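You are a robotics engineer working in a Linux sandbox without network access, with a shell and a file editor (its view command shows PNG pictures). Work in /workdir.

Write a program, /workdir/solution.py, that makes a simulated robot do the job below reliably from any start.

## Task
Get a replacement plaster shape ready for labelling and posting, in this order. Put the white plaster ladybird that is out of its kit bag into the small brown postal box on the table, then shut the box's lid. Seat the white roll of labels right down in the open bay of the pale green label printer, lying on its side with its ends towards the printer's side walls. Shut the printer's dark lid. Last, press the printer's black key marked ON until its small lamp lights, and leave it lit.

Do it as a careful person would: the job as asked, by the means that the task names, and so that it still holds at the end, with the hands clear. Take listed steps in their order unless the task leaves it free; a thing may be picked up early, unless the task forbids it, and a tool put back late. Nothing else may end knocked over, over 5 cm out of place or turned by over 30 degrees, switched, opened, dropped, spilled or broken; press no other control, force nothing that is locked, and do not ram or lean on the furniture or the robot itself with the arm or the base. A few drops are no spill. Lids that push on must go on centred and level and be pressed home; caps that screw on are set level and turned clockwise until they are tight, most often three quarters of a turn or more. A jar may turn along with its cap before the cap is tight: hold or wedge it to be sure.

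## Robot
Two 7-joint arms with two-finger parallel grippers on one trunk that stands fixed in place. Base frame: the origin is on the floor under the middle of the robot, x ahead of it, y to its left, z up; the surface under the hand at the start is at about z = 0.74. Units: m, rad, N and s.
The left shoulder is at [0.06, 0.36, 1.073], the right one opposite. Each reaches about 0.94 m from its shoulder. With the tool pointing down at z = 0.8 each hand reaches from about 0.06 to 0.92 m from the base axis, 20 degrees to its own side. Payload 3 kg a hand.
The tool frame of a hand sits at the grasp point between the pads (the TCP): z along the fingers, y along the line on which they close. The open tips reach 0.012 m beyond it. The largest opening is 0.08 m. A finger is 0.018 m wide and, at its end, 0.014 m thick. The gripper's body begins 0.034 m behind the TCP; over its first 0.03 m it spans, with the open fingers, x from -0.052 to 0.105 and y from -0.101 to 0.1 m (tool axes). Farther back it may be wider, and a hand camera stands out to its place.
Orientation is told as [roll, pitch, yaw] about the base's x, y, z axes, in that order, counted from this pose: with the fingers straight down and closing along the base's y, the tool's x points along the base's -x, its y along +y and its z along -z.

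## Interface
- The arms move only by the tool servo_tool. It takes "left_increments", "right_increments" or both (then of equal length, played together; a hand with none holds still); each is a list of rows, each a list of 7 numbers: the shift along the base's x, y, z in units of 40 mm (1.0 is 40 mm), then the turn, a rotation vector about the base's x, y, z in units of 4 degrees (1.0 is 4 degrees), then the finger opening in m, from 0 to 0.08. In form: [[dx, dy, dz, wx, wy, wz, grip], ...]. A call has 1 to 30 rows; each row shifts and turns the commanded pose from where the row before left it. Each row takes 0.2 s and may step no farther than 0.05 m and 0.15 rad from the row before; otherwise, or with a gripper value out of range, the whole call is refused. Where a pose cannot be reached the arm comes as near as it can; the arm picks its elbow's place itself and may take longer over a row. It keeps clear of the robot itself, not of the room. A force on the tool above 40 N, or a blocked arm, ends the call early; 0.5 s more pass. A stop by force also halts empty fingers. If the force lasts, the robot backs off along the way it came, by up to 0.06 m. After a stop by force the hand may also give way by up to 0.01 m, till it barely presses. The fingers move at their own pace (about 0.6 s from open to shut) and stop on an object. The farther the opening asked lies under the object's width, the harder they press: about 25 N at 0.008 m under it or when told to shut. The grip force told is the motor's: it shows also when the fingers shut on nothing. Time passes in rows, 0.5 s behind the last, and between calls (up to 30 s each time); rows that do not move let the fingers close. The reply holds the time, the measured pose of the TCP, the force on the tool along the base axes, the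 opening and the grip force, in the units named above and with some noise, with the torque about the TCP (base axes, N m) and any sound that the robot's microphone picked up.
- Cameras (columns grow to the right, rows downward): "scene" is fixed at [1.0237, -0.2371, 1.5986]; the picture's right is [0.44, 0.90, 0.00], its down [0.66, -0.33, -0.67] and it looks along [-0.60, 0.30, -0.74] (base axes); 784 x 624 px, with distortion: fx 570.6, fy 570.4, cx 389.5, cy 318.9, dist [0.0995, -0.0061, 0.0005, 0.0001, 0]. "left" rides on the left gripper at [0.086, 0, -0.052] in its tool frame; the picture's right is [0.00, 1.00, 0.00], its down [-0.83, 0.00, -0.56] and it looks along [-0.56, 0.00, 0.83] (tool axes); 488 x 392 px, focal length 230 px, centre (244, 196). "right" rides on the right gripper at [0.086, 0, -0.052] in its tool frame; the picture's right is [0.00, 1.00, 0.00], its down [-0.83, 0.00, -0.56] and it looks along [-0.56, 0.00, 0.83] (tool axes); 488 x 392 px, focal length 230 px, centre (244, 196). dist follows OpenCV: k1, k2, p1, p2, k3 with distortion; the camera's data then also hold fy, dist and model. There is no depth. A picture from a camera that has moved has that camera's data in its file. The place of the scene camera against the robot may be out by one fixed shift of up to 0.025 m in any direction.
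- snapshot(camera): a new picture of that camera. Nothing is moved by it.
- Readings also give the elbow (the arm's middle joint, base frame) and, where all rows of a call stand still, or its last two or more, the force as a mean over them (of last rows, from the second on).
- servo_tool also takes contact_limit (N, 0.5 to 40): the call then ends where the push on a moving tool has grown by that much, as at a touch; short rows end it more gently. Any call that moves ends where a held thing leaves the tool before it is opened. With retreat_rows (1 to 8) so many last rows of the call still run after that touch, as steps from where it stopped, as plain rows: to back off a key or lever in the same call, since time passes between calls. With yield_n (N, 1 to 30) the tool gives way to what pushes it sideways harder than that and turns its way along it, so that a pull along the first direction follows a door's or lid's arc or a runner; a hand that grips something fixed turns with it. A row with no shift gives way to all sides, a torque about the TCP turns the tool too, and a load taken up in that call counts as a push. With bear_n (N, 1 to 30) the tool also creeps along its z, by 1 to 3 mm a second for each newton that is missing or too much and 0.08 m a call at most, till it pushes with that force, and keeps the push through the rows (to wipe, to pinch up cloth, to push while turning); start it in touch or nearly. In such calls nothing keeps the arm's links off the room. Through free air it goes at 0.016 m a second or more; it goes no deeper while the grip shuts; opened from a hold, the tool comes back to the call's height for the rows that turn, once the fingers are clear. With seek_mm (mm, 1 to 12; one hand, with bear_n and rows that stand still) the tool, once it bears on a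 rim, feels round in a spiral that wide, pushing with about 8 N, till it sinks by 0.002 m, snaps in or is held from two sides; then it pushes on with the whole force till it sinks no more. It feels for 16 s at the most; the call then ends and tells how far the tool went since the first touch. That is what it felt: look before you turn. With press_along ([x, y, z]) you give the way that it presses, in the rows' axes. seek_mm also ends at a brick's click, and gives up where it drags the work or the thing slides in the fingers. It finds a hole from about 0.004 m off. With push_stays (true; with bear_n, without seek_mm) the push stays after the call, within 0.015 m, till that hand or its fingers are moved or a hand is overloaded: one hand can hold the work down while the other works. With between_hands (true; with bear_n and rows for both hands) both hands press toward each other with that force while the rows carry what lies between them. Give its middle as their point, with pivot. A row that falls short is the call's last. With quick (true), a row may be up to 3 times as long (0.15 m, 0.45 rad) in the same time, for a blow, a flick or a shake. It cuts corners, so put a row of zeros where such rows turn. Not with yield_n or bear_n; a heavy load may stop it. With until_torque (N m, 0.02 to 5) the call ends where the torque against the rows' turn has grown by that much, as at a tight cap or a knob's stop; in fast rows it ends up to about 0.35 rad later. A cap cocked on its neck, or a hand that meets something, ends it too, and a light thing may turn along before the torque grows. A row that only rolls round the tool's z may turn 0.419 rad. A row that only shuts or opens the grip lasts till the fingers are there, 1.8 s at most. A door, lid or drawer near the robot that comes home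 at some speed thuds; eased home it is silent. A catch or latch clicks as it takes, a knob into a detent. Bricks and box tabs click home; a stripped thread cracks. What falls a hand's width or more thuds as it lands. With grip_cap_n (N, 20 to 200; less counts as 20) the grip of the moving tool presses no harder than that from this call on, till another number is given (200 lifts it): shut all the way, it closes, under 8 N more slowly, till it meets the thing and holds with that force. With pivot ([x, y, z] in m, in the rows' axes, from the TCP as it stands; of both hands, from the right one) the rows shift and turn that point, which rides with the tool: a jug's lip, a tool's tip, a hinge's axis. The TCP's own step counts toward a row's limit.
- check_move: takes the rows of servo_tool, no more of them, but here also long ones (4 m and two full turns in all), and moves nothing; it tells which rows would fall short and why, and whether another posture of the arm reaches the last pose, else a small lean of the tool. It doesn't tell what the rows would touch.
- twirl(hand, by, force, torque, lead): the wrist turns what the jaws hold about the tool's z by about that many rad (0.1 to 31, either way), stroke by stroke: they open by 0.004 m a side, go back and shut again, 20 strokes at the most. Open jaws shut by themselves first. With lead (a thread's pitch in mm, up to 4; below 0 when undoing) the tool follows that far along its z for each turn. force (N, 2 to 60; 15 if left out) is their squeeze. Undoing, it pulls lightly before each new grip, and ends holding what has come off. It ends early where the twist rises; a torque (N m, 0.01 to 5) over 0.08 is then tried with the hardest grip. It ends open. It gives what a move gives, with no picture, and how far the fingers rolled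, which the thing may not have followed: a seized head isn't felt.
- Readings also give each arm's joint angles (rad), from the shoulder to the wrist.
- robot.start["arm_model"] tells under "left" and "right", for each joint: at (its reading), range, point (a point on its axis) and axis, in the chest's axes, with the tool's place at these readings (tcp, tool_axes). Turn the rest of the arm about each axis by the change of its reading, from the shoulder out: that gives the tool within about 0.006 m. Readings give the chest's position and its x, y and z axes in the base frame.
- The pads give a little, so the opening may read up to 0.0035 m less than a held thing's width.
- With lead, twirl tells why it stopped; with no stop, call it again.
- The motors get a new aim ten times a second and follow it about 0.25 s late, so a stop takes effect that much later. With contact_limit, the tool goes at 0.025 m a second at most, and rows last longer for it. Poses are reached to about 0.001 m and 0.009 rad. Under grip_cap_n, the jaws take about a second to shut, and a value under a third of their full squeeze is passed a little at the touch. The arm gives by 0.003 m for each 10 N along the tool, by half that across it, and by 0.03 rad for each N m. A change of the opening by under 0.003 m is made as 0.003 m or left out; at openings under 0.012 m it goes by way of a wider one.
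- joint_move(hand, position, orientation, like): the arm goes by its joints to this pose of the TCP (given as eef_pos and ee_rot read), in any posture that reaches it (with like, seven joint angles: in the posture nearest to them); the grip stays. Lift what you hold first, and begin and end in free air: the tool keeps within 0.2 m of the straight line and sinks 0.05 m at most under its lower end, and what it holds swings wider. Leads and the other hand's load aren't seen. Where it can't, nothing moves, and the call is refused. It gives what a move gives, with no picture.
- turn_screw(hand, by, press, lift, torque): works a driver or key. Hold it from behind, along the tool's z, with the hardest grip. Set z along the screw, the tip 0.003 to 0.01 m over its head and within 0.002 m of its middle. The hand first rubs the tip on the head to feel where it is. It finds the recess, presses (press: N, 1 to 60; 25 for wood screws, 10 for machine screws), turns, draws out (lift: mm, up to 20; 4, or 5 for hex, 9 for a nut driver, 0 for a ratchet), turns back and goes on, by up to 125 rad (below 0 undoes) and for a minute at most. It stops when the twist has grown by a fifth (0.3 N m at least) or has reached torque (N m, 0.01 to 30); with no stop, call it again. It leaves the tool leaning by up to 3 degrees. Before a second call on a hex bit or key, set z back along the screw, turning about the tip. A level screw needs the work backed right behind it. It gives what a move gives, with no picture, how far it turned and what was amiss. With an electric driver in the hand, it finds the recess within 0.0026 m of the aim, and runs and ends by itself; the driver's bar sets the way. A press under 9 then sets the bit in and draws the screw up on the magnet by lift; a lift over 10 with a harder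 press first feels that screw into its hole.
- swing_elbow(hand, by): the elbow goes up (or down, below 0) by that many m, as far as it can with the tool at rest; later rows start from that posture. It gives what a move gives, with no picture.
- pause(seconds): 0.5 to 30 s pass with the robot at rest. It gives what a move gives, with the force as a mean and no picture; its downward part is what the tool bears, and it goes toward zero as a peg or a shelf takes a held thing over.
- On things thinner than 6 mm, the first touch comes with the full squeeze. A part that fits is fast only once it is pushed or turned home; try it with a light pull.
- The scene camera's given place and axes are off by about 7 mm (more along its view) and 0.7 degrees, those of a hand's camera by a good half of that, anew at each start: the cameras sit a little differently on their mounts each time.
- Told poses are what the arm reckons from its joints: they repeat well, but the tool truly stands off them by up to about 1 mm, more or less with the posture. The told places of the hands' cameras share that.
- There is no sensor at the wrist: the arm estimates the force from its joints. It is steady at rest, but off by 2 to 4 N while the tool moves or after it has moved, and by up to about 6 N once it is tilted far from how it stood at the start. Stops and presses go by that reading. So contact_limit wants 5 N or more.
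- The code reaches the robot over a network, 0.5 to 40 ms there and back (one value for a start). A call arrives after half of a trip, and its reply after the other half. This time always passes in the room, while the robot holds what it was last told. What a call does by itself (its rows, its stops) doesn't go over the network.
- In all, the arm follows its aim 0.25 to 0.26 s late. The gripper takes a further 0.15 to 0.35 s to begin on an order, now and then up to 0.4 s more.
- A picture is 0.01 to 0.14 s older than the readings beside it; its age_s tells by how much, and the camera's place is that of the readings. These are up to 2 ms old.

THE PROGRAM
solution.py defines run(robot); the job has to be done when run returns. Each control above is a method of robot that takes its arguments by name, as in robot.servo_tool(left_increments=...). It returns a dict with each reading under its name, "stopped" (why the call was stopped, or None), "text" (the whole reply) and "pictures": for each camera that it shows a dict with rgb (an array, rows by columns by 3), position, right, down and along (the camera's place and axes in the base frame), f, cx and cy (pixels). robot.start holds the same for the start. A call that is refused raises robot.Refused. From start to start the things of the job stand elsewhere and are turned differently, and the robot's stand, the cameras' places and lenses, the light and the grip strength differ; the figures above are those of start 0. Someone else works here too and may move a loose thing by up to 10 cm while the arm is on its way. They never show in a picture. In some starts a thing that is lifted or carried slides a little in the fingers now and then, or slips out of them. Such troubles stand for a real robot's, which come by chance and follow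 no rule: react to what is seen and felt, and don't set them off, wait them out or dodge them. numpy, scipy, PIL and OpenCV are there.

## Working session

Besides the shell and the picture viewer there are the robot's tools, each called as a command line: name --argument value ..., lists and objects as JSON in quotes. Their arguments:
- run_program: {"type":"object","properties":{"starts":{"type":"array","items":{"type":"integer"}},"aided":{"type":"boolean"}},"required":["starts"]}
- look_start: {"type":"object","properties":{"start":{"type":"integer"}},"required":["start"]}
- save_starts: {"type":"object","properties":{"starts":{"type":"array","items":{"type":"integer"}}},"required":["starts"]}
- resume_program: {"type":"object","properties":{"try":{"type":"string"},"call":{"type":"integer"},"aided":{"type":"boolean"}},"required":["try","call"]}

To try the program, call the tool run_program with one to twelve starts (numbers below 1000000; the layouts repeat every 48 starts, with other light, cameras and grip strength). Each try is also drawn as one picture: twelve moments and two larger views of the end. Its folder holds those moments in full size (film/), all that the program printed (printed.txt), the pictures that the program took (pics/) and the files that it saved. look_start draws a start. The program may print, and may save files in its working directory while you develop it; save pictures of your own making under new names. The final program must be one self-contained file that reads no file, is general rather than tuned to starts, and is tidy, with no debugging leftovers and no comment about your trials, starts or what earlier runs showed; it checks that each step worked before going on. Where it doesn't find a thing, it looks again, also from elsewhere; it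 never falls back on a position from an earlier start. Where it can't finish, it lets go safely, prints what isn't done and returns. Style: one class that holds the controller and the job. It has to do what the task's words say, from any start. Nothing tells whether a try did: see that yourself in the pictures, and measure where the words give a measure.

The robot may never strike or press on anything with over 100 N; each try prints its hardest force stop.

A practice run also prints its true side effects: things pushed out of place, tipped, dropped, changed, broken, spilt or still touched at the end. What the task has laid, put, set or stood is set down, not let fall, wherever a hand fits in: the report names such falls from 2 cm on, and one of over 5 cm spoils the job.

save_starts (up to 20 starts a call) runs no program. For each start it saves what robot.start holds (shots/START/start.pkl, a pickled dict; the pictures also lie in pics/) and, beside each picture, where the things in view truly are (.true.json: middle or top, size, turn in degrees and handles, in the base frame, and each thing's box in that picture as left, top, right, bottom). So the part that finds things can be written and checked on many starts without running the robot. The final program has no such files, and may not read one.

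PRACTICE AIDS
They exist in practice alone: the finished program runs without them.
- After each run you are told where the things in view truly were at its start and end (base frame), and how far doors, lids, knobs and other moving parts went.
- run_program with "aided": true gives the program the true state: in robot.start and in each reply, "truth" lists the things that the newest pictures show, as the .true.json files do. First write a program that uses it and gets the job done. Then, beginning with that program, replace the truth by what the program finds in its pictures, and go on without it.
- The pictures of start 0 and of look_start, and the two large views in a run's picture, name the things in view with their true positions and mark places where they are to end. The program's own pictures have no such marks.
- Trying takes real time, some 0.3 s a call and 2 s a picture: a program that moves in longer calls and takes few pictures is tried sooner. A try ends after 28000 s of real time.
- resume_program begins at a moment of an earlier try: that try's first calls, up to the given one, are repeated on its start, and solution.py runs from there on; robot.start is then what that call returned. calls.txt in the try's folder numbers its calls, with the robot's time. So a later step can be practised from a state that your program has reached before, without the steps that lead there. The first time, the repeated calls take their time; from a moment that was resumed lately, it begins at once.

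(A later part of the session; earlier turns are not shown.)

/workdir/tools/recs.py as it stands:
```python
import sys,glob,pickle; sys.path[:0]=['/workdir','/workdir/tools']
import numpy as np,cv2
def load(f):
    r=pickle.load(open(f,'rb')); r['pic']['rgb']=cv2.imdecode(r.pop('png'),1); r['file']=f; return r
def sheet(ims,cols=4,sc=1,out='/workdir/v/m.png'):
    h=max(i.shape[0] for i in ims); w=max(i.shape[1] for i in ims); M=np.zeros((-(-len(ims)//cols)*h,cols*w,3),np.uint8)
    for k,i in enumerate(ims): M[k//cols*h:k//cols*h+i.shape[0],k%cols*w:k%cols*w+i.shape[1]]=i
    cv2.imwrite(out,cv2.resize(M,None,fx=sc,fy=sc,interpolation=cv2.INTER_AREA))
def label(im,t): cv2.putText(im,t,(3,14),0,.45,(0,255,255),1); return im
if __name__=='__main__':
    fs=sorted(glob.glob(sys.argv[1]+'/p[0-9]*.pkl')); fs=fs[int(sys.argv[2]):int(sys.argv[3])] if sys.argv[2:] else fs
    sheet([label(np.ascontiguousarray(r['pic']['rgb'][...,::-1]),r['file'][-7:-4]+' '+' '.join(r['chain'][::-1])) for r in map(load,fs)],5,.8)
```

View /workdir/v/m.png

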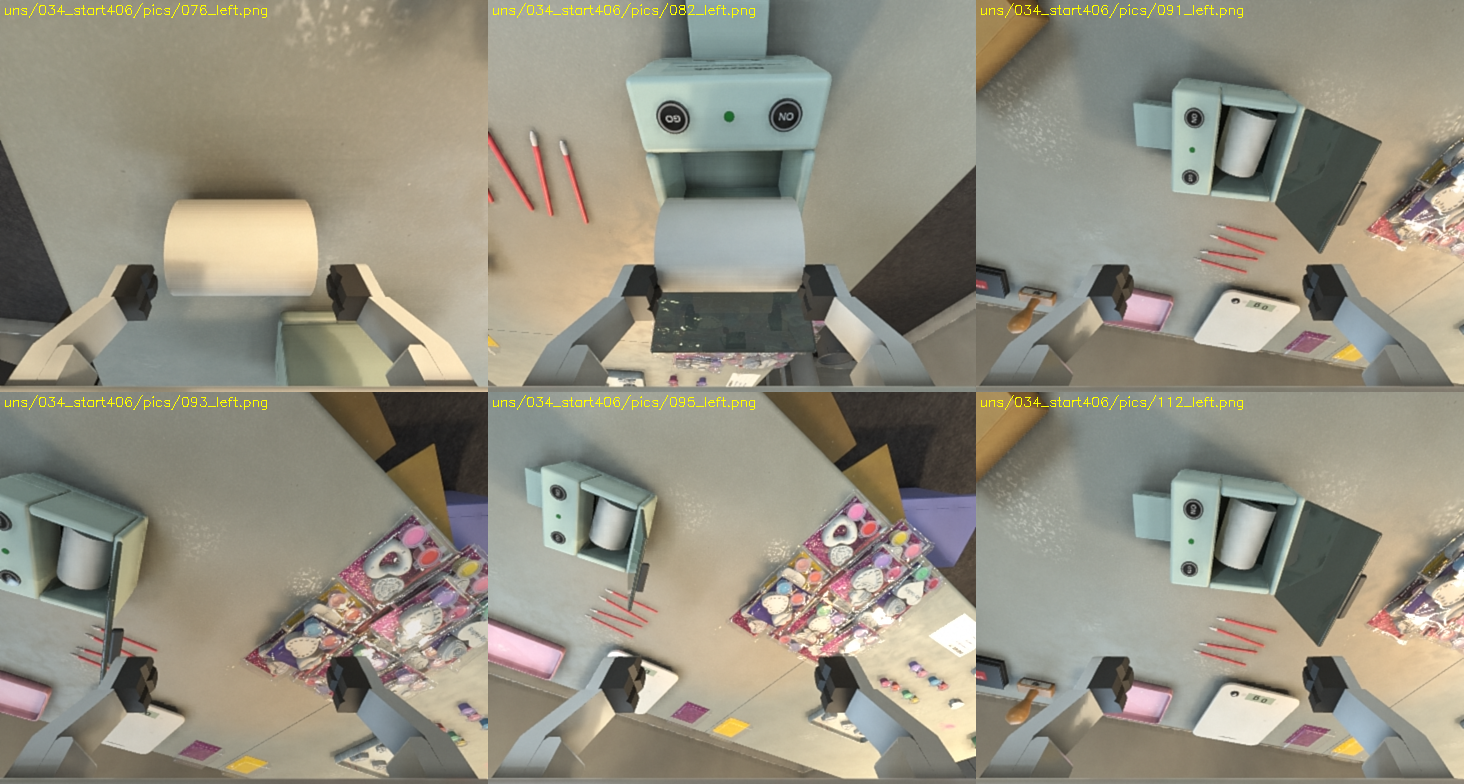

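run_program --starts '[415,416,419,420,421,422,423,424,426,427,428,431]'

```text
start 415: the program ran to its end; ended at 185 s after 92 calls; force stops 0; side effects: none; picture: runs/035_start415/film.png
truly, at the start (base frame, m): plaster ladybird middle [0.617, 0.289, 0.746], turned -132.0 degrees; postal box top [0.457, -0.124, 0.743], turned -105.0 degrees; postal box lid middle [0.568, -0.154, 0.845], turned to 130.0 degrees (shut 0.0, open 130.0); label roll middle [0.602, 0.119, 0.764], turned 46.0 degrees; label roll bay top [0.608, -0.005, 0.752], turned 57.0 degrees; printer lid middle [0.564, 0.024, 0.848], turned to 110.0 degrees (shut 0.0, open 110.0); printer power key middle [0.638, -0.06, 0.81], slid to -0.0 (shut 0.0, open 0.002); postal box middle [0.457, -0.124, 0.762], turned -105.0 degrees; blue paint lid middle [0.831, 0.295, 0.774], turned to -0.0 degrees (shut 0.0, open 150.0); peach paint lid middle [0.801, 0.331, 0.756], turned to -0.0 degrees (shut 0.0, open 150.0); printer print key middle [0.671, -0.01, 0.81], slid to -0.0 (shut 0.0, open 0.002); ink pad lid middle [0.726, -0.486, 0.755], turned to -0.0 degrees (shut 0.0, open 165.0); crimson and blue paint strip middle [0.845, 0.306, 0.766], turned -138.0 degrees; crimson paint lid middle [0.857, 0.318, 0.774], turned to -0.0 degrees (shut 0.0, open 150.0); plaster heart ring middle [0.76, 0.391, 0.747], turned -134.0 degrees; self-seal flap middle [0.799, 0.357, 0.749], turned to 0.0 degrees (shut 0.0, open 165.0)
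truly, at the end (base frame, m): plaster ladybird middle [0.444, -0.118, 0.75], turned -152.0 degrees; postal box top [0.453, -0.123, 0.743], turned -105.0 degrees; postal box lid middle [0.445, -0.121, 0.785], turned to -0.0 degrees (shut 0.0, open 130.0); label roll middle [0.613, -0.009, 0.776], turned 57.0 degrees; label roll bay top [0.609, -0.005, 0.752], turned 57.0 degrees; printer lid middle [0.608, -0.004, 0.813], turned to -0.0 degrees (shut 0.0, open 110.0); printer power key middle [0.638, -0.06, 0.81], slid to -0.0 (shut 0.0, open 0.002)
truly, parts that move: postal box lid turns from 0 (shut) to 130 (open) degrees: 130 at the start, -0 to 130 on the way, -0 at the end; printer lid turns from 0 (shut) to 110 (open) degrees: 110 at the start, -0 to 110 on the way, -0 at the end; printer power key slides from 0 (shut) to 2 (open) mm: -0 at the start, -0 to 1.3 on the way, -0 at the end; blue paint lid turns from 0 (shut) to 150 (open) degrees: -0 at the start, -0 to -0 on the way, -0 at the end; peach paint lid turns from 0 (shut) to 150 (open) degrees: -0 at the start, -0 to -0 on the way, -0 at the end; printer print key slides from 0 (shut) to 2 (open) mm: -0 at the start, -0 to -0 on the way, -0 at the end; ink pad lid turns from 0 (shut) to 165 (open) degrees: -0 at the start, -0 to -0 on the way, -0 at the end; crimson paint lid turns from 0 (shut) to 150 (open) degrees: -0 at the start, -0 to -0 on the way, -0 at the end
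Done: find the things
Done: put the ladybird into the box
Done: shut the box
Done: seat the roll in the printer
Done: shut the printer
Done: switch the printer on

start 416: the program ran to its end; ended at 190 s after 90 calls; force stops 0; side effects: none; picture: runs/035_start416/film.png
truly, at the start (base frame, m): plaster ladybird middle [0.576, 0.201, 0.746], turned -158.0 degrees; postal box top [0.411, -0.036, 0.743], turned 45.0 degrees; postal box lid middle [0.33, 0.046, 0.845], turned to 130.0 degrees (shut 0.0, open 130.0); label roll middle [0.773, 0.158, 0.764], turned -59.0 degrees; label roll bay top [0.659, -0.01, 0.752], turned -5.0 degrees; printer lid middle [0.663, 0.042, 0.848], turned to 110.0 degrees (shut 0.0, open 110.0); printer power key middle [0.624, -0.062, 0.81], slid to -0.0 (shut 0.0, open 0.002); printer print key middle [0.683, -0.068, 0.81], slid to -0.0 (shut 0.0, open 0.002); label printer middle [0.655, -0.052, 0.775], turned -5.0 degrees; postal box middle [0.411, -0.036, 0.762], turned 45.0 degrees; peach paint lid middle [0.836, 0.366, 0.756], turned to -0.0 degrees (shut 0.0, open 150.0); plaster heart ring middle [0.795, 0.426, 0.747], turned -134.0 degrees; red and pink paint strip middle [0.774, 0.454, 0.748], turned -142.0 degrees; ring painting kit middle [0.799, 0.432, 0.749], turned -137.0 degrees; self-seal flap middle [0.834, 0.392, 0.749], turned to 0.0 degrees (shut 0.0, open 165.0); crimson and blue paint strip middle [0.88, 0.342, 0.766], turned -138.0 degrees
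truly, at the end (base frame, m): postal box lid middle [0.417, -0.043, 0.785], turned to -0.0 degrees (shut 0.0, open 130.0); printer lid middle [0.659, -0.01, 0.813], turned to -0.0 degrees (shut 0.0, open 110.0); printer power key middle [0.624, -0.062, 0.81], slid to -0.0 (shut 0.0, open 0.002)
truly, parts that move: postal box lid turns from 0 (shut) to 130 (open) degrees: 130 at the start, -0 to 130 on the way, -0 at the end; printer lid turns from 0 (shut) to 110 (open) degrees: 110 at the start, -0 to 110 on the way, -0 at the end; printer power key slides from 0 (shut) to 2 (open) mm: -0 at the start, -0 to 1.2 on the way, -0 at the end; printer print key slides from 0 (shut) to 2 (open) mm: -0 at the start, -0 to -0 on the way, -0 at the end; peach paint lid turns from 0 (shut) to 150 (open) degrees: -0 at the start, -0 to -0 on the way, -0 at the end; self-seal flap turns from 0 (shut) to 165 (open) degrees: 0 at the start, 0 to 0 on the way, 0 at the end; ink pad lid turns from 0 (shut) to 165 (open) degrees: -0 at the start, -0 to -0 on the way, -0 at the end; kitchen scale tare button slides from 0 (shut) to 2 (open) mm: -0 at the start, -0 to -0 on the way, -0 at the end
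Done: find the things
Done: put the ladybird into the box
Done: shut the box
Done: seat the roll in the printer
Done: shut the printer
Done: switch the printer on

start 419: the program ran to its end; ended at 219 s after 110 calls; force stops 0; side effects: none; picture: runs/035_start419/film.png
truly, at the start (base frame, m): plaster ladybird middle [0.78, 0.166, 0.746], turned -23.0 degrees; postal box top [0.37, -0.149, 0.743], turned 39.0 degrees; postal box lid middle [0.298, -0.059, 0.845], turned to 130.0 degrees (shut 0.0, open 130.0); label roll middle [0.772, -0.056, 0.764], turned -160.0 degrees; label roll bay top [0.829, -0.222, 0.752], turned -60.0 degrees; printer lid middle [0.874, -0.196, 0.848], turned to 110.0 degrees (shut 0.0, open 110.0); printer power key middle [0.766, -0.223, 0.81], slid to -0.0 (shut 0.0, open 0.002); postal box middle [0.37, -0.149, 0.762], turned 39.0 degrees; printer print key middle [0.796, -0.275, 0.81], slid to -0.0 (shut 0.0, open 0.002)
truly, at the end (base frame, m): postal box top [0.37, -0.15, 0.743], turned 39.0 degrees; postal box lid middle [0.375, -0.157, 0.785], turned to -0.0 degrees (shut 0.0, open 130.0); label roll middle [0.832, -0.217, 0.776], turned -59.0 degrees; printer lid middle [0.827, -0.221, 0.813], turned to -0.0 degrees (shut 0.0, open 110.0); printer power key middle [0.764, -0.223, 0.81], slid to -0.0 (shut 0.0, open 0.002)
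truly, parts that move: postal box lid turns from 0 (shut) to 130 (open) degrees: 130 at the start, -0 to 130 on the way, -0 at the end; printer lid turns from 0 (shut) to 110 (open) degrees: 110 at the start, -0 to 110 on the way, -0 at the end; printer power key slides from 0 (shut) to 2 (open) mm: -0 at the start, -0 to 1.2 on the way, -0 at the end; printer print key slides from 0 (shut) to 2 (open) mm: -0 at the start, -0 to -0 on the way, -0 at the end; self-seal flap turns from 0 (shut) to 165 (open) degrees: 0 at the start, 0 to 0 on the way, 0 at the end; kitchen scale tare button slides from 0 (shut) to 2 (open) mm: -0 at the start, -0 to -0 on the way, -0 at the end; red paint lid turns from 0 (shut) to 150 (open) degrees: -0 at the start, -0 to -0 on the way, -0 at the end; peach paint lid turns from 0 (shut) to 150 (open) degrees: -0 at the start, -0 to -0 on the way, -0 at the end
Done: find the things
Done: put the ladybird into the box
Done: shut the box
The roll slipped out of the fingers.
Done: seat the roll in the printer
Done: shut the printer
Done: switch the printer on

start 420: the program ran to its end; ended at 205 s after 93 calls; force stops 0; side effects: none; picture: runs/035_start420/film.png
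truly, at the start (base frame, m): plaster ladybird middle [0.713, 0.336, 0.746], turned -108.0 degrees; postal box top [0.473, -0.094, 0.743], turned -141.0 degrees; postal box lid middle [0.546, -0.183, 0.845], turned to 130.0 degrees (shut 0.0, open 130.0); label roll middle [0.821, 0.114, 0.764], turned -67.0 degrees; label roll bay top [0.689, 0.032, 0.752], turned -28.0 degrees; printer lid middle [0.714, 0.078, 0.848], turned to 110.0 degrees (shut 0.0, open 110.0); printer power key middle [0.637, -0.002, 0.81], slid to -0.0 (shut 0.0, open 0.002); postal box middle [0.473, -0.094, 0.762], turned -141.0 degrees; printer print key middle [0.689, -0.031, 0.81], slid to -0.0 (shut 0.0, open 0.002); label printer middle [0.67, -0.004, 0.775], turned -28.0 degrees; pink paint lid middle [0.759, 0.443, 0.756], turned to -0.0 degrees (shut 0.0, open 150.0)
truly, at the end (base frame, m): postal box top [0.472, -0.093, 0.743], turned -141.0 degrees; postal box lid middle [0.467, -0.087, 0.785], turned to -0.0 degrees (shut 0.0, open 130.0); printer lid middle [0.69, 0.032, 0.813], turned to -0.0 degrees (shut 0.0, open 110.0); printer power key middle [0.637, -0.002, 0.81], slid to -0.0 (shut 0.0, open 0.002)
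truly, parts that move: postal box lid turns from 0 (shut) to 130 (open) degrees: 130 at the start, -0 to 130 on the way, -0 at the end; printer lid turns from 0 (shut) to 110 (open) degrees: 110 at the start, -0 to 110 on the way, -0 at the end; printer power key slides from 0 (shut) to 2 (open) mm: -0 at the start, -0 to 1.1 on the way, -0 at the end; printer print key slides from 0 (shut) to 2 (open) mm: -0 at the start, -0 to -0 on the way, -0 at the end; pink paint lid turns from 0 (shut) to 150 (open) degrees: -0 at the start, -0 to -0 on the way, -0 at the end; blue paint lid turns from 0 (shut) to 150 (open) degrees: -0 at the start, -0 to -0 on the way, -0 at the end; kitchen scale tare button slides from 0 (shut) to 2 (open) mm: -0 at the start, -0 to -0 on the way, -0 at the end; peach paint lid turns from 0 (shut) to 150 (open) degrees: -0 at the start, -0 to -0 on the way, -0 at the end
Done: find the things
Done: put the ladybird into the box
Done: shut the box
Done: seat the roll in the printer
Done: shut the printer
Done: switch the printer on

start 421: the program ran to its end; ended at 206 s after 94 calls; force stops 0; side effects: none; picture: runs/035_start421/film.png
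truly, at the start (base frame, m): plaster ladybird middle [0.857, 0.215, 0.746], turned -48.0 degrees; postal box top [0.491, -0.221, 0.743], turned -45.0 degrees; postal box lid middle [0.572, -0.139, 0.845], turned to 130.0 degrees (shut 0.0, open 130.0); label roll middle [0.743, 0.006, 0.764], turned -119.0 degrees; printer lid middle [0.784, -0.277, 0.848], turned to 110.0 degrees (shut 0.0, open 110.0); printer power key middle [0.768, -0.167, 0.81], slid to -0.0 (shut 0.0, open 0.002); printer print key middle [0.713, -0.191, 0.81], slid to -0.0 (shut 0.0, open 0.002); postal box middle [0.491, -0.221, 0.762], turned -45.0 degrees
truly, at the end (base frame, m): postal box top [0.491, -0.222, 0.743], turned -45.0 degrees; postal box lid middle [0.485, -0.228, 0.785], turned to -0.0 degrees (shut 0.0, open 130.0); label roll middle [0.765, -0.23, 0.776], turned -156.0 degrees; printer lid middle [0.763, -0.23, 0.813], turned to -0.0 degrees (shut 0.0, open 110.0); printer power key middle [0.768, -0.167, 0.81], slid to -0.0 (shut 0.0, open 0.002)
truly, parts that move: postal box lid turns from 0 (shut) to 130 (open) degrees: 130 at the start, -0 to 130 on the way, -0 at the end; printer lid turns from 0 (shut) to 110 (open) degrees: 110 at the start, -0 to 110 on the way, -0 at the end; printer power key slides from 0 (shut) to 2 (open) mm: -0 at the start, -0 to 1.3 on the way, -0 at the end; printer print key slides from 0 (shut) to 2 (open) mm: -0 at the start, -0 to -0 on the way, -0 at the end; blue paint lid turns from 0 (shut) to 150 (open) degrees: -0 at the start, -0 to -0 on the way, -0 at the end; self-seal flap turns from 0 (shut) to 165 (open) degrees: 0 at the start, 0 to 0 on the way, 0 at the end; peach paint lid turns from 0 (shut) to 150 (open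) degrees: -0 at the start, -0 to -0 on the way, -0 at the end; pink paint lid turns from 0 (shut) to 150 (open) degrees: -0 at the start, -0 to -0 on the way, -0 at the end
Done: find the things
Done: put the ladybird into the box
Done: shut the box
Done: seat the roll in the printer
Done: shut the printer
Done: switch the printer on

start 422: the program ran to its end; ended at 209 s after 105 calls; force stops 0; side effects: none; picture: runs/035_start422/film.png
truly, at the start (base frame, m): plaster ladybird middle [0.588, 0.169, 0.746], turned 81.0 degrees; postal box top [0.422, -0.037, 0.743], turned -67.0 degrees; postal box lid middle [0.528, 0.008, 0.845], turned to 130.0 degrees (shut 0.0, open 130.0); label roll middle [0.611, 0.048, 0.764], turned -147.0 degrees; printer lid middle [0.771, -0.162, 0.848], turned to 110.0 degrees (shut 0.0, open 110.0); printer power key middle [0.728, -0.059, 0.81], slid to -0.0 (shut 0.0, open 0.002); printer print key middle [0.681, -0.096, 0.81], slid to -0.0 (shut 0.0, open 0.002); postal box middle [0.422, -0.037, 0.762], turned -67.0 degrees; label printer middle [0.713, -0.088, 0.775], turned -142.0 degrees; mini paint brush middle [0.873, 0.046, 0.742], turned -132.0 degrees; crimson and blue paint strip middle [0.88, 0.342, 0.766], turned -138.0 degrees; large dotted plaster heart middle [0.899, 0.316, 0.765], turned -134.0 degrees; lips painting kit middle [0.909, 0.325, 0.767], turned -132.0 degrees; plaster sweetheart plaque middle [0.864, 0.348, 0.747], turned -134.0 degrees; sweetheart painting kit middle [0.872, 0.357, 0.749], turned -138.0 degrees; red and peach paint strip middle [0.851, 0.377, 0.748], turned -142.0 degrees
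truly, at the end (base frame, m): postal box lid middle [0.414, -0.042, 0.785], turned to -0.0 degrees (shut 0.0, open 130.0); label roll middle [0.735, -0.116, 0.776], turned -141.0 degrees; printer lid middle [0.739, -0.121, 0.813], turned to -0.0 degrees (shut 0.0, open 110.0); printer power key middle [0.729, -0.059, 0.81], slid to -0.0 (shut 0.0, open 0.002)
truly, parts that move: postal box lid turns from 0 (shut) to 130 (open) degrees: 130 at the start, -0 to 130 on the way, -0 at the end; printer lid turns from 0 (shut) to 110 (open) degrees: 110 at the start, -0 to 110 on the way, -0 at the end; printer power key slides from 0 (shut) to 2 (open) mm: -0 at the start, -0 to 1.3 on the way, -0 at the end; printer print key slides from 0 (shut) to 2 (open) mm: -0 at the start, -0 to -0 on the way, -0 at the end; kitchen scale tare button slides from 0 (shut) to 2 (open) mm: -0 at the start, -0 to -0 on the way, -0 at the end; blue paint lid turns from 0 (shut) to 150 (open) degrees: -0 at the start, -0 to -0 on the way, -0 at the end; self-seal flap turns from 0 (shut) to 165 (open) degrees: 0 at the start, 0 to 0 on the way, 0 at the end; ink pad lid turns from 0 (shut) to 165 (open) degrees: -0 at the start, -0 to -0 on the way, -0 at the end
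Done: find the things
Done: put the ladybird into the box
Done: shut the box
Done: seat the roll in the printer
Done: shut the printer
Done: switch the printer on

start 423: the program ran to its end; ended at 219 s after 111 calls; force stops 0; side effects: none; picture: runs/035_start423/film.png
truly, at the start (base frame, m): plaster ladybird middle [0.577, 0.032, 0.746], turned -14.0 degrees; postal box top [0.412, -0.092, 0.743], turned 159.0 degrees; postal box lid middle [0.371, -0.2, 0.845], turned to 130.0 degrees (shut 0.0, open 130.0); label roll middle [0.795, -0.008, 0.764], turned -144.0 degrees; label roll bay top [0.707, -0.164, 0.752], turned 76.0 degrees; printer lid middle [0.656, -0.151, 0.848], turned to 110.0 degrees (shut 0.0, open 110.0); printer power key middle [0.753, -0.206, 0.81], slid to -0.0 (shut 0.0, open 0.002)
truly, at the end (base frame, m): plaster ladybird middle [0.421, -0.067, 0.75], turned 173.0 degrees; postal box top [0.412, -0.091, 0.743], turned 159.0 degrees; postal box lid middle [0.415, -0.083, 0.785], turned to -0.0 degrees (shut 0.0, open 130.0); label roll middle [0.705, -0.162, 0.776], turned 76.0 degrees; label roll bay top [0.707, -0.163, 0.752], turned 76.0 degrees; printer lid middle [0.707, -0.163, 0.813], turned to -0.0 degrees (shut 0.0, open 110.0); printer power key middle [0.753, -0.206, 0.81], slid to -0.0 (shut 0.0, open 0.002)
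truly, parts that move: postal box lid turns from 0 (shut) to 130 (open) degrees: 130 at the start, -0 to 130 on the way, -0 at the end; printer lid turns from 0 (shut) to 110 (open) degrees: 110 at the start, -0 to 110 on the way, -0 at the end; printer power key slides from 0 (shut) to 2 (open) mm: -0 at the start, -0 to 1.2 on the way, -0 at the end; printer print key slides from 0 (shut) to 2 (open) mm: -0 at the start, -0 to -0 on the way, -0 at the end; ink pad lid turns from 0 (shut) to 165 (open) degrees: -0 at the start, -0 to -0 on the way, -0 at the end; kitchen scale tare button slides from 0 (shut) to 2 (open) mm: -0 at the start, -0 to -0 on the way, -0 at the end; pink paint lid turns from 0 (shut) to 150 (open) degrees: -0 at the start, -0 to -0 on the way, -0 at the end
Done: find the things
Done: put the ladybird into the box
Done: shut the box
Done: seat the roll in the printer
Done: shut the printer
Done: switch the printer on

start 424: the program ran to its end; ended at 213 s after 92 calls; force stops 0; side effects: none; picture: runs/035_start424/film.png
truly, at the start (base frame, m): plaster ladybird middle [0.796, -0.003, 0.746], turned -65.0 degrees; postal box top [0.547, -0.191, 0.743], turned 41.0 degrees; postal box lid middle [0.472, -0.103, 0.845], turned to 130.0 degrees (shut 0.0, open 130.0); label roll middle [0.826, -0.126, 0.764], turned -175.0 degrees; label roll bay top [0.632, -0.022, 0.752], turned -150.0 degrees; printer lid middle [0.658, -0.067, 0.848], turned to 110.0 degrees (shut 0.0, open 110.0); printer power key middle [0.631, 0.041, 0.81], slid to -0.0 (shut 0.0, open 0.002); postal box middle [0.547, -0.191, 0.762], turned 41.0 degrees; printer print key middle [0.579, 0.011, 0.81], slid to -0.0 (shut 0.0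, open 0.002); label printer middle [0.611, 0.014, 0.775], turned -150.0 degrees
truly, at the end (base frame, m): plaster ladybird middle [0.558, -0.205, 0.75], turned -85.0 degrees; postal box top [0.548, -0.192, 0.743], turned 41.0 degrees; postal box lid middle [0.554, -0.198, 0.785], turned to -0.0 degrees (shut 0.0, open 130.0); label roll middle [0.629, -0.018, 0.776], turned 29.0 degrees; label roll bay top [0.632, -0.022, 0.752], turned -151.0 degrees; printer lid middle [0.632, -0.022, 0.813], turned to -0.0 degrees (shut 0.0, open 110.0); printer power key middle [0.631, 0.041, 0.81], slid to -0.0 (shut 0.0, open 0.002)
truly, parts that move: postal box lid turns from 0 (shut) to 130 (open) degrees: 130 at the start, -0 to 130 on the way, -0 at the end; printer lid turns from 0 (shut) to 110 (open) degrees: 110 at the start, -0 to 110 on the way, -0 at the end; printer power key slides from 0 (shut) to 2 (open) mm: -0 at the start, -0 to 1.2 on the way, -0 at the end; printer print key slides from 0 (shut) to 2 (open) mm: -0 at the start, -0 to -0 on the way, -0 at the end; blue paint lid turns from 0 (shut) to 150 (open) degrees: -0 at the start, -0 to -0 on the way, -0 at the end; peach paint lid turns from 0 (shut) to 150 (open) degrees: -0 at the start, -0 to -0 on the way, -0 at the end; crimson paint lid turns from 0 (shut) to 150 (open) degrees: -0 at the start, -0 to -0 on the way, -0 at the end; self-seal flap turns from 0 (shut) to 165 (open) degrees: 0 at the start, 0 to 0 on the way, 0 at the end
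Done: find the things
Done: put the ladybird into the box
Done: shut the box
Done: seat the roll in the printer
Done: shut the printer
Done: switch the printer on

start 426: the program ran to its end; ended at 201 s after 96 calls; force stops 0; side effects: none; picture: runs/035_start426/film.png
truly, at the start (base frame, m): plaster ladybird middle [0.613, 0.188, 0.746], turned -166.0 degrees; postal box top [0.443, -0.142, 0.743], turned 122.0 degrees; postal box lid middle [0.346, -0.203, 0.845], turned to 130.0 degrees (shut 0.0, open 130.0); label roll middle [0.745, -0.122, 0.764], turned 6.0 degrees; label roll bay top [0.561, 0.037, 0.752], turned 10.0 degrees; printer lid middle [0.552, 0.089, 0.848], turned to 110.0 degrees (shut 0.0, open 110.0); printer power key middle [0.541, -0.023, 0.81], slid to -0.0 (shut 0.0, open 0.002); printer print key middle [0.6, -0.012, 0.81], slid to -0.0 (shut 0.0, open 0.002); label printer middle [0.568, -0.004, 0.775], turned 10.0 degrees; postal box middle [0.443, -0.142, 0.762], turned 122.0 degrees
truly, at the end (base frame, m): postal box top [0.447, -0.14, 0.743], turned 122.0 degrees; postal box lid middle [0.454, -0.136, 0.785], turned to -0.0 degrees (shut 0.0, open 130.0); label roll middle [0.559, 0.044, 0.776], turned 9.0 degrees; label roll bay top [0.561, 0.037, 0.752], turned 10.0 degrees; printer lid middle [0.561, 0.037, 0.813], turned to -0.0 degrees (shut 0.0, open 110.0); printer power key middle [0.541, -0.023, 0.81], slid to -0.0 (shut 0.0, open 0.002)
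truly, parts that move: postal box lid turns from 0 (shut) to 130 (open) degrees: 130 at the start, -0 to 130 on the way, -0 at the end; printer lid turns from 0 (shut) to 110 (open) degrees: 110 at the start, -0 to 110 on the way, -0 at the end; printer power key slides from 0 (shut) to 2 (open) mm: -0 at the start, -0 to 1.2 on the way, -0 at the end; printer print key slides from 0 (shut) to 2 (open) mm: -0 at the start, -0 to -0 on the way, -0 at the end; kitchen scale tare button slides from 0 (shut) to 2 (open) mm: -0 at the start, -0 to -0 on the way, -0 at the end; self-seal flap turns from 0 (shut) to 165 (open) degrees: 0 at the start, 0 to 0 on the way, 0 at the end; pink paint lid turns from 0 (shut) to 150 (open) degrees: -0 at the start, -0 to -0 on the way, -0 at the end; ink pad lid turns from 0 (shut) to 165 (open) degrees: -0 at the start, -0 to -0 on the way, -0 at the end
Done: find the things
Done: put the ladybird into the box
Done: shut the box
Done: seat the roll in the printer
Done: shut the printer
Done: switch the printer on

start 427: the program ran to its end; ended at 177 s after 93 calls; force stops 0; side effects: none; picture: runs/035_start427/film.png
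truly, at the start (base frame, m): plaster ladybird middle [0.564, 0.251, 0.746], turned 172.0 degrees; postal box top [0.343, -0.046, 0.743], turned -160.0 degrees; postal box lid middle [0.383, -0.154, 0.845], turned to 130.0 degrees (shut 0.0, open 130.0); label roll middle [0.752, 0.21, 0.764], turned 93.0 degrees; label roll bay top [0.692, -0.033, 0.752], turned -152.0 degrees; printer lid middle [0.716, -0.08, 0.848], turned to 110.0 degrees (shut 0.0, open 110.0); printer power key middle [0.693, 0.029, 0.81], slid to -0.0 (shut 0.0, open 0.002); printer print key middle [0.64, 0.001, 0.81], slid to -0.0 (shut 0.0, open 0.002); label printer middle [0.673, 0.003, 0.775], turned -152.0 degrees; pink paint lid middle [0.759, 0.443, 0.756], turned to -0.0 degrees (shut 0.0, open 150.0); peach paint lid middle [0.836, 0.366, 0.756], turned to -0.0 degrees (shut 0.0, open 150.0); plaster heart ring middle [0.795, 0.426, 0.747], turned -134.0 degrees; crimson and blue paint strip middle [0.88, 0.342, 0.766], turned -138.0 degrees; self-seal flap middle [0.834, 0.392, 0.749], turned to 0.0 degrees (shut 0.0, open 165.0); ring painting kit middle [0.799, 0.432, 0.749], turned -137.0 degrees; red and pink paint strip middle [0.774, 0.454, 0.748], turned -142.0 degrees
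truly, at the end (base frame, m): postal box lid middle [0.339, -0.035, 0.785], turned to -0.0 degrees (shut 0.0, open 130.0); label roll middle [0.694, -0.036, 0.776], turned 28.0 degrees; label roll bay top [0.692, -0.033, 0.752], turned -152.0 degrees; printer lid middle [0.692, -0.034, 0.813], turned to -0.0 degrees (shut 0.0, open 110.0); printer power key middle [0.693, 0.029, 0.81], slid to -0.0 (shut 0.0, open 0.002)
truly, parts that move: postal box lid turns from 0 (shut) to 130 (open) degrees: 130 at the start, -0 to 130 on the way, -0 at the end; printer lid turns from 0 (shut) to 110 (open) degrees: 110 at the start, -0 to 110 on the way, -0 at the end; printer power key slides from 0 (shut) to 2 (open) mm: -0 at the start, -0 to 1.3 on the way, -0 at the end; printer print key slides from 0 (shut) to 2 (open) mm: -0 at the start, -0 to -0 on the way, -0 at the end; pink paint lid turns from 0 (shut) to 150 (open) degrees: -0 at the start, -0 to -0 on the way, -0 at the end; peach paint lid turns from 0 (shut) to 150 (open) degrees: -0 at the start, -0 to -0 on the way, -0 at the end; self-seal flap turns from 0 (shut) to 165 (open) degrees: 0 at the start, 0 to 0 on the way, 0 at the end; kitchen scale tare button slides from 0 (shut) to 2 (open) mm: -0 at the start, -0 to -0 on the way, -0 at the end
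Done: find the things
Done: put the ladybird into the box
Done: shut the box
Done: seat the roll in the printer
Done: shut the printer
Done: switch the printer on

start 428: the program ran to its end; ended at 199 s after 93 calls; force stops 0; side effects: none; picture: runs/035_start428/film.png
truly, at the start (base frame, m): plaster ladybird middle [0.703, 0.17, 0.746], turned 173.0 degrees; postal box top [0.456, -0.131, 0.743], turned 84.0 degrees; postal box lid middle [0.341, -0.119, 0.845], turned to 130.0 degrees (shut 0.0, open 130.0); label roll middle [0.763, 0.052, 0.764], turned -69.0 degrees; label roll bay top [0.8, -0.137, 0.752], turned 15.0 degrees; printer lid middle [0.786, -0.086, 0.848], turned to 110.0 degrees (shut 0.0, open 110.0); printer power key middle [0.785, -0.198, 0.81], slid to -0.0 (shut 0.0, open 0.002); postal box middle [0.456, -0.131, 0.762], turned 84.0 degrees; pink paint lid middle [0.794, 0.337, 0.756], turned to -0.0 degrees (shut 0.0, open 150.0)
truly, at the end (base frame, m): postal box top [0.459, -0.131, 0.743], turned 84.0 degrees; postal box lid middle [0.467, -0.132, 0.785], turned to -0.0 degrees (shut 0.0, open 130.0); label roll middle [0.8, -0.138, 0.776], turned 15.0 degrees; label roll bay top [0.8, -0.137, 0.752], turned 15.0 degrees; printer lid middle [0.8, -0.136, 0.813], turned to -0.0 degrees (shut 0.0, open 110.0); printer power key middle [0.786, -0.198, 0.81], slid to -0.0 (shut 0.0, open 0.002)
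truly, parts that move: postal box lid turns from 0 (shut) to 130 (open) degrees: 130 at the start, -0 to 130 on the way, -0 at the end; printer lid turns from 0 (shut) to 110 (open) degrees: 110 at the start, -0 to 110 on the way, -0 at the end; printer power key slides from 0 (shut) to 2 (open) mm: -0 at the start, -0 to 1.4 on the way, -0 at the end; pink paint lid turns from 0 (shut) to 150 (open) degrees: -0 at the start, -0 to -0 on the way, -0 at the end; printer print key slides from 0 (shut) to 2 (open) mm: -0 at the start, -0 to -0 on the way, -0 at the end; blue paint lid turns from 0 (shut) to 150 (open) degrees: -0 at the start, -0 to -0 on the way, -0 at the end; peach paint lid turns from 0 (shut) to 150 (open) degrees: -0 at the start, -0 to -0 on the way, -0 at the end; crimson paint lid turns from 0 (shut) to 150 (open) degrees: -0 at the start, -0 to -0 on the way, -0 at the end
Done: find the things
Done: put the ladybird into the box
Done: shut the box
Done: seat the roll in the printer
Done: shut the printer
Done: switch the printer on

start 431: the program ran to its end; ended at 202 s after 107 calls; force stops 0; side effects: none; picture: runs/035_start431/film.png
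truly, at the start (base frame, m): plaster ladybird middle [0.836, 0.166, 0.746], turned 0.0 degrees; postal box top [0.491, -0.031, 0.743], turned 159.0 degrees; postal box lid middle [0.45, -0.139, 0.845], turned to 130.0 degrees (shut 0.0, open 130.0); label roll middle [0.779, 0.309, 0.764], turned 17.0 degrees; label roll bay top [0.585, 0.192, 0.752], turned 13.0 degrees; printer lid middle [0.572, 0.243, 0.848], turned to 110.0 degrees (shut 0.0, open 110.0); printer power key middle [0.568, 0.131, 0.81], slid to -0.0 (shut 0.0, open 0.002); postal box middle [0.491, -0.031, 0.762], turned 159.0 degrees; printer print key middle [0.627, 0.145, 0.81], slid to -0.0 (shut 0.0, open 0.002); label printer middle [0.594, 0.152, 0.775], turned 13.0 degrees
truly, at the end (base frame, m): postal box top [0.491, -0.03, 0.743], turned 159.0 degrees; postal box lid middle [0.494, -0.023, 0.785], turned to -0.0 degrees (shut 0.0, open 130.0); printer lid middle [0.585, 0.192, 0.813], turned to -0.0 degrees (shut 0.0, open 110.0); printer power key middle [0.568, 0.131, 0.81], slid to -0.0 (shut 0.0, open 0.002)
truly, parts that move: postal box lid turns from 0 (shut) to 130 (open) degrees: 130 at the start, -0 to 130 on the way, -0 at the end; printer lid turns from 0 (shut) to 110 (open) degrees: 110 at the start, -0 to 110 on the way, -0 at the end; printer power key slides from 0 (shut) to 2 (open) mm: -0 at the start, -0 to 1.1 on the way, -0 at the end; printer print key slides from 0 (shut) to 2 (open) mm: -0 at the start, -0 to -0 on the way, -0 at the end; ink pad lid turns from 0 (shut) to 165 (open) degrees: -0 at the start, -0 to -0 on the way, -0 at the end; blue paint lid turns from 0 (shut) to 150 (open) degrees: -0 at the start, -0 to -0 on the way, -0 at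 the end; peach paint lid turns from 0 (shut) to 150 (open) degrees: -0 at the start, -0 to -0 on the way, -0 at the end; crimson paint lid turns from 0 (shut) to 150 (open) degrees: -0 at the start, -0 to -0 on the way, -0 at the end
Done: find the things
Done: put the ladybird into the box
Done: shut the box
The roll slipped out of the fingers.
Done: seat the roll in the printer
Done: shut the printer
Done: switch the printer on
```

```bash
cd /workdir; export OMP_NUM_THREADS=1 OPENBLAS_NUM_THREADS=1; python3 tools/verify.py 035; cp v/m.png v/m35.png; grep -c slipped runs/03[2-5]_*/printed.txt | grep -v ':0'; grep -l Stopped runs/03[2-5]_*/printed.txt; for d in runs/03[2-5]_*; do cmp -s $d/solution.py solution.py || echo DIFF $d; done; grep -n -i -E "open\(|import |pickle|truth|start [0-9]|trial|debug|^class " solution.py; python3 -m pyflakes solution.py 2>&1 | head; awk 'length>120' solution.py | wc -l
```

```text
runs/032_start369/printed.txt:1
runs/032_start370/printed.txt:1
runs/034_start401/printed.txt:3
runs/034_start406/printed.txt:1
runs/034_start407/printed.txt:1
runs/035_start419/printed.txt:1
runs/035_start431/printed.txt:1
runs/032_start382/printed.txt
8:import functools
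9:import itertools
10:from types import SimpleNamespace
12:import cv2
13:import numpy as np
14:from scipy.spatial.transform import Rotation
658:class Job:
python3.13: No module named pyflakes
0
```

View /workdir/v/m35.png

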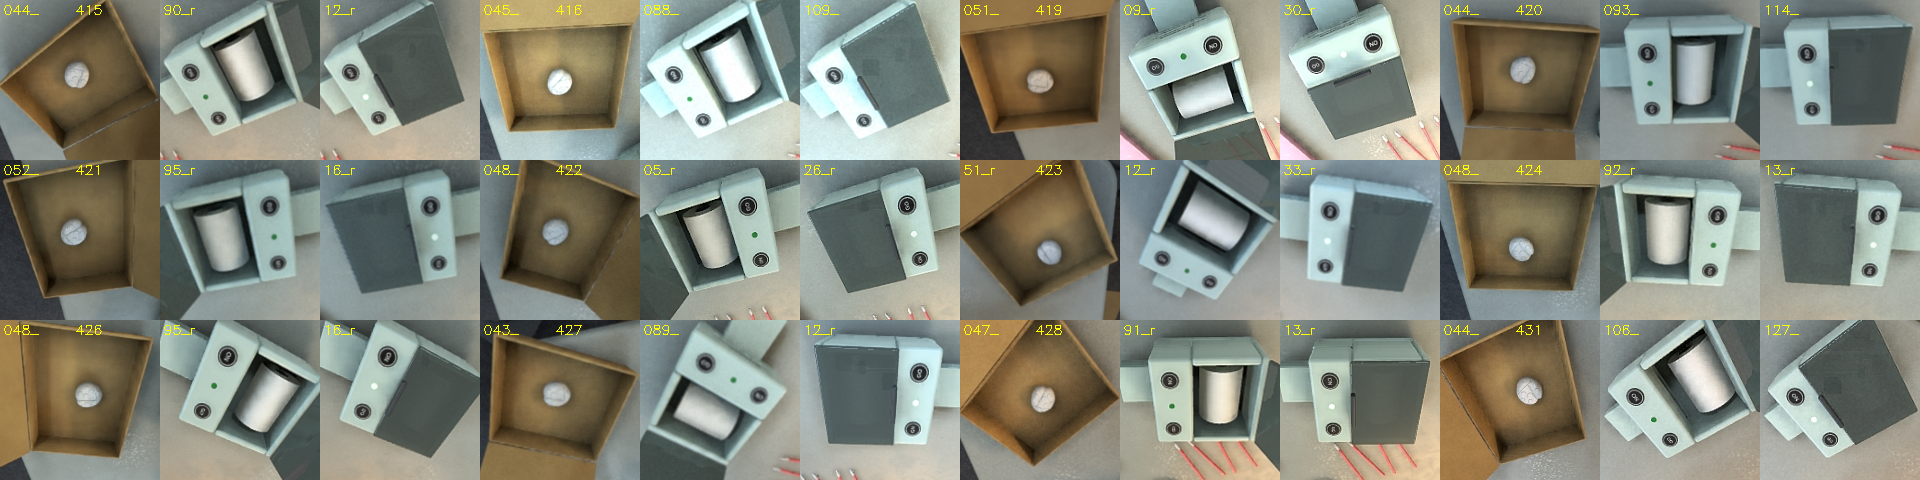

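View /workdir/runs/035_start431/film.png

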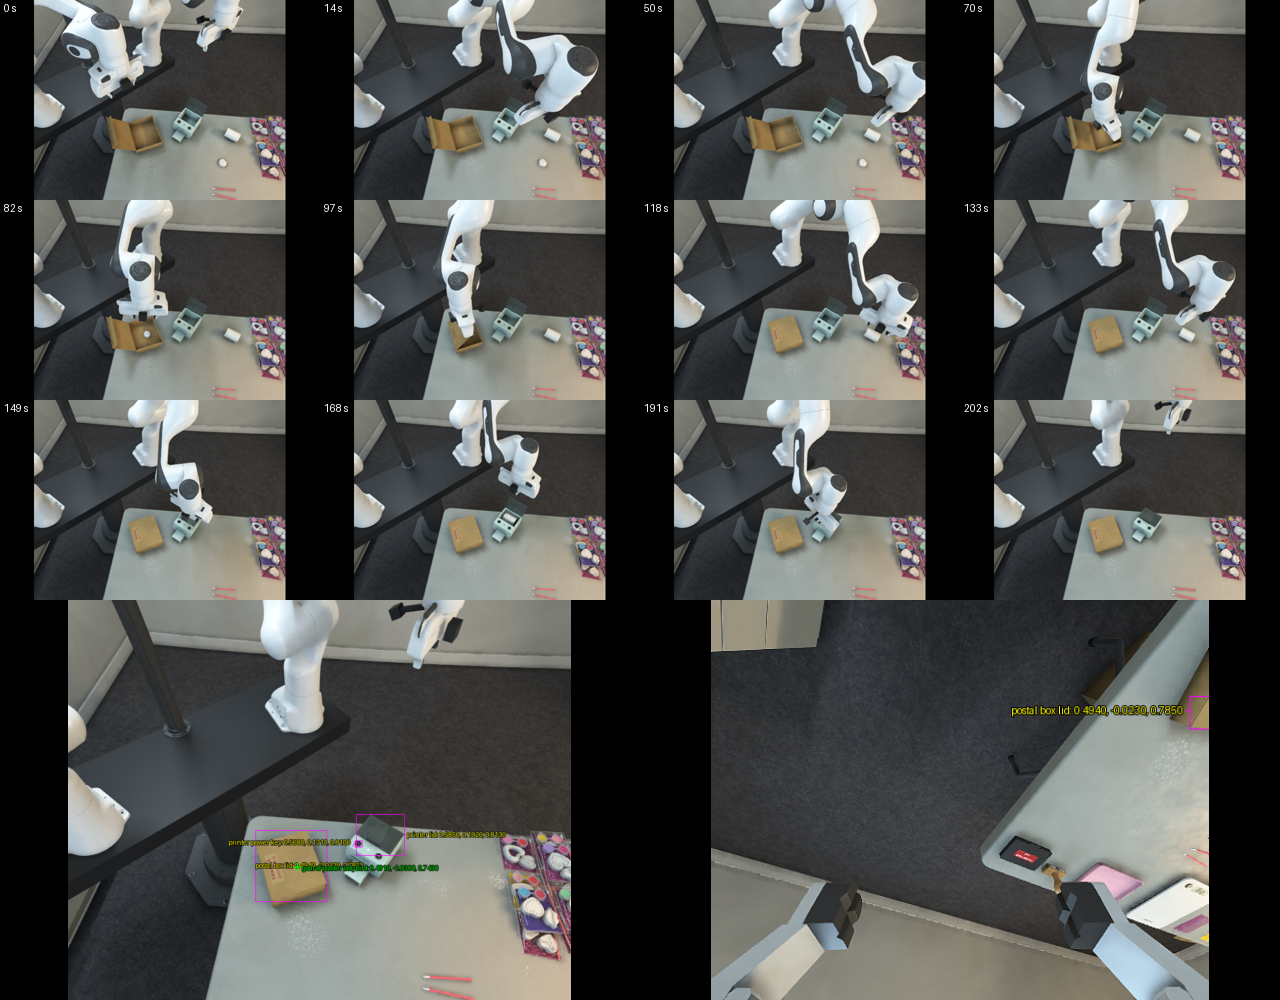

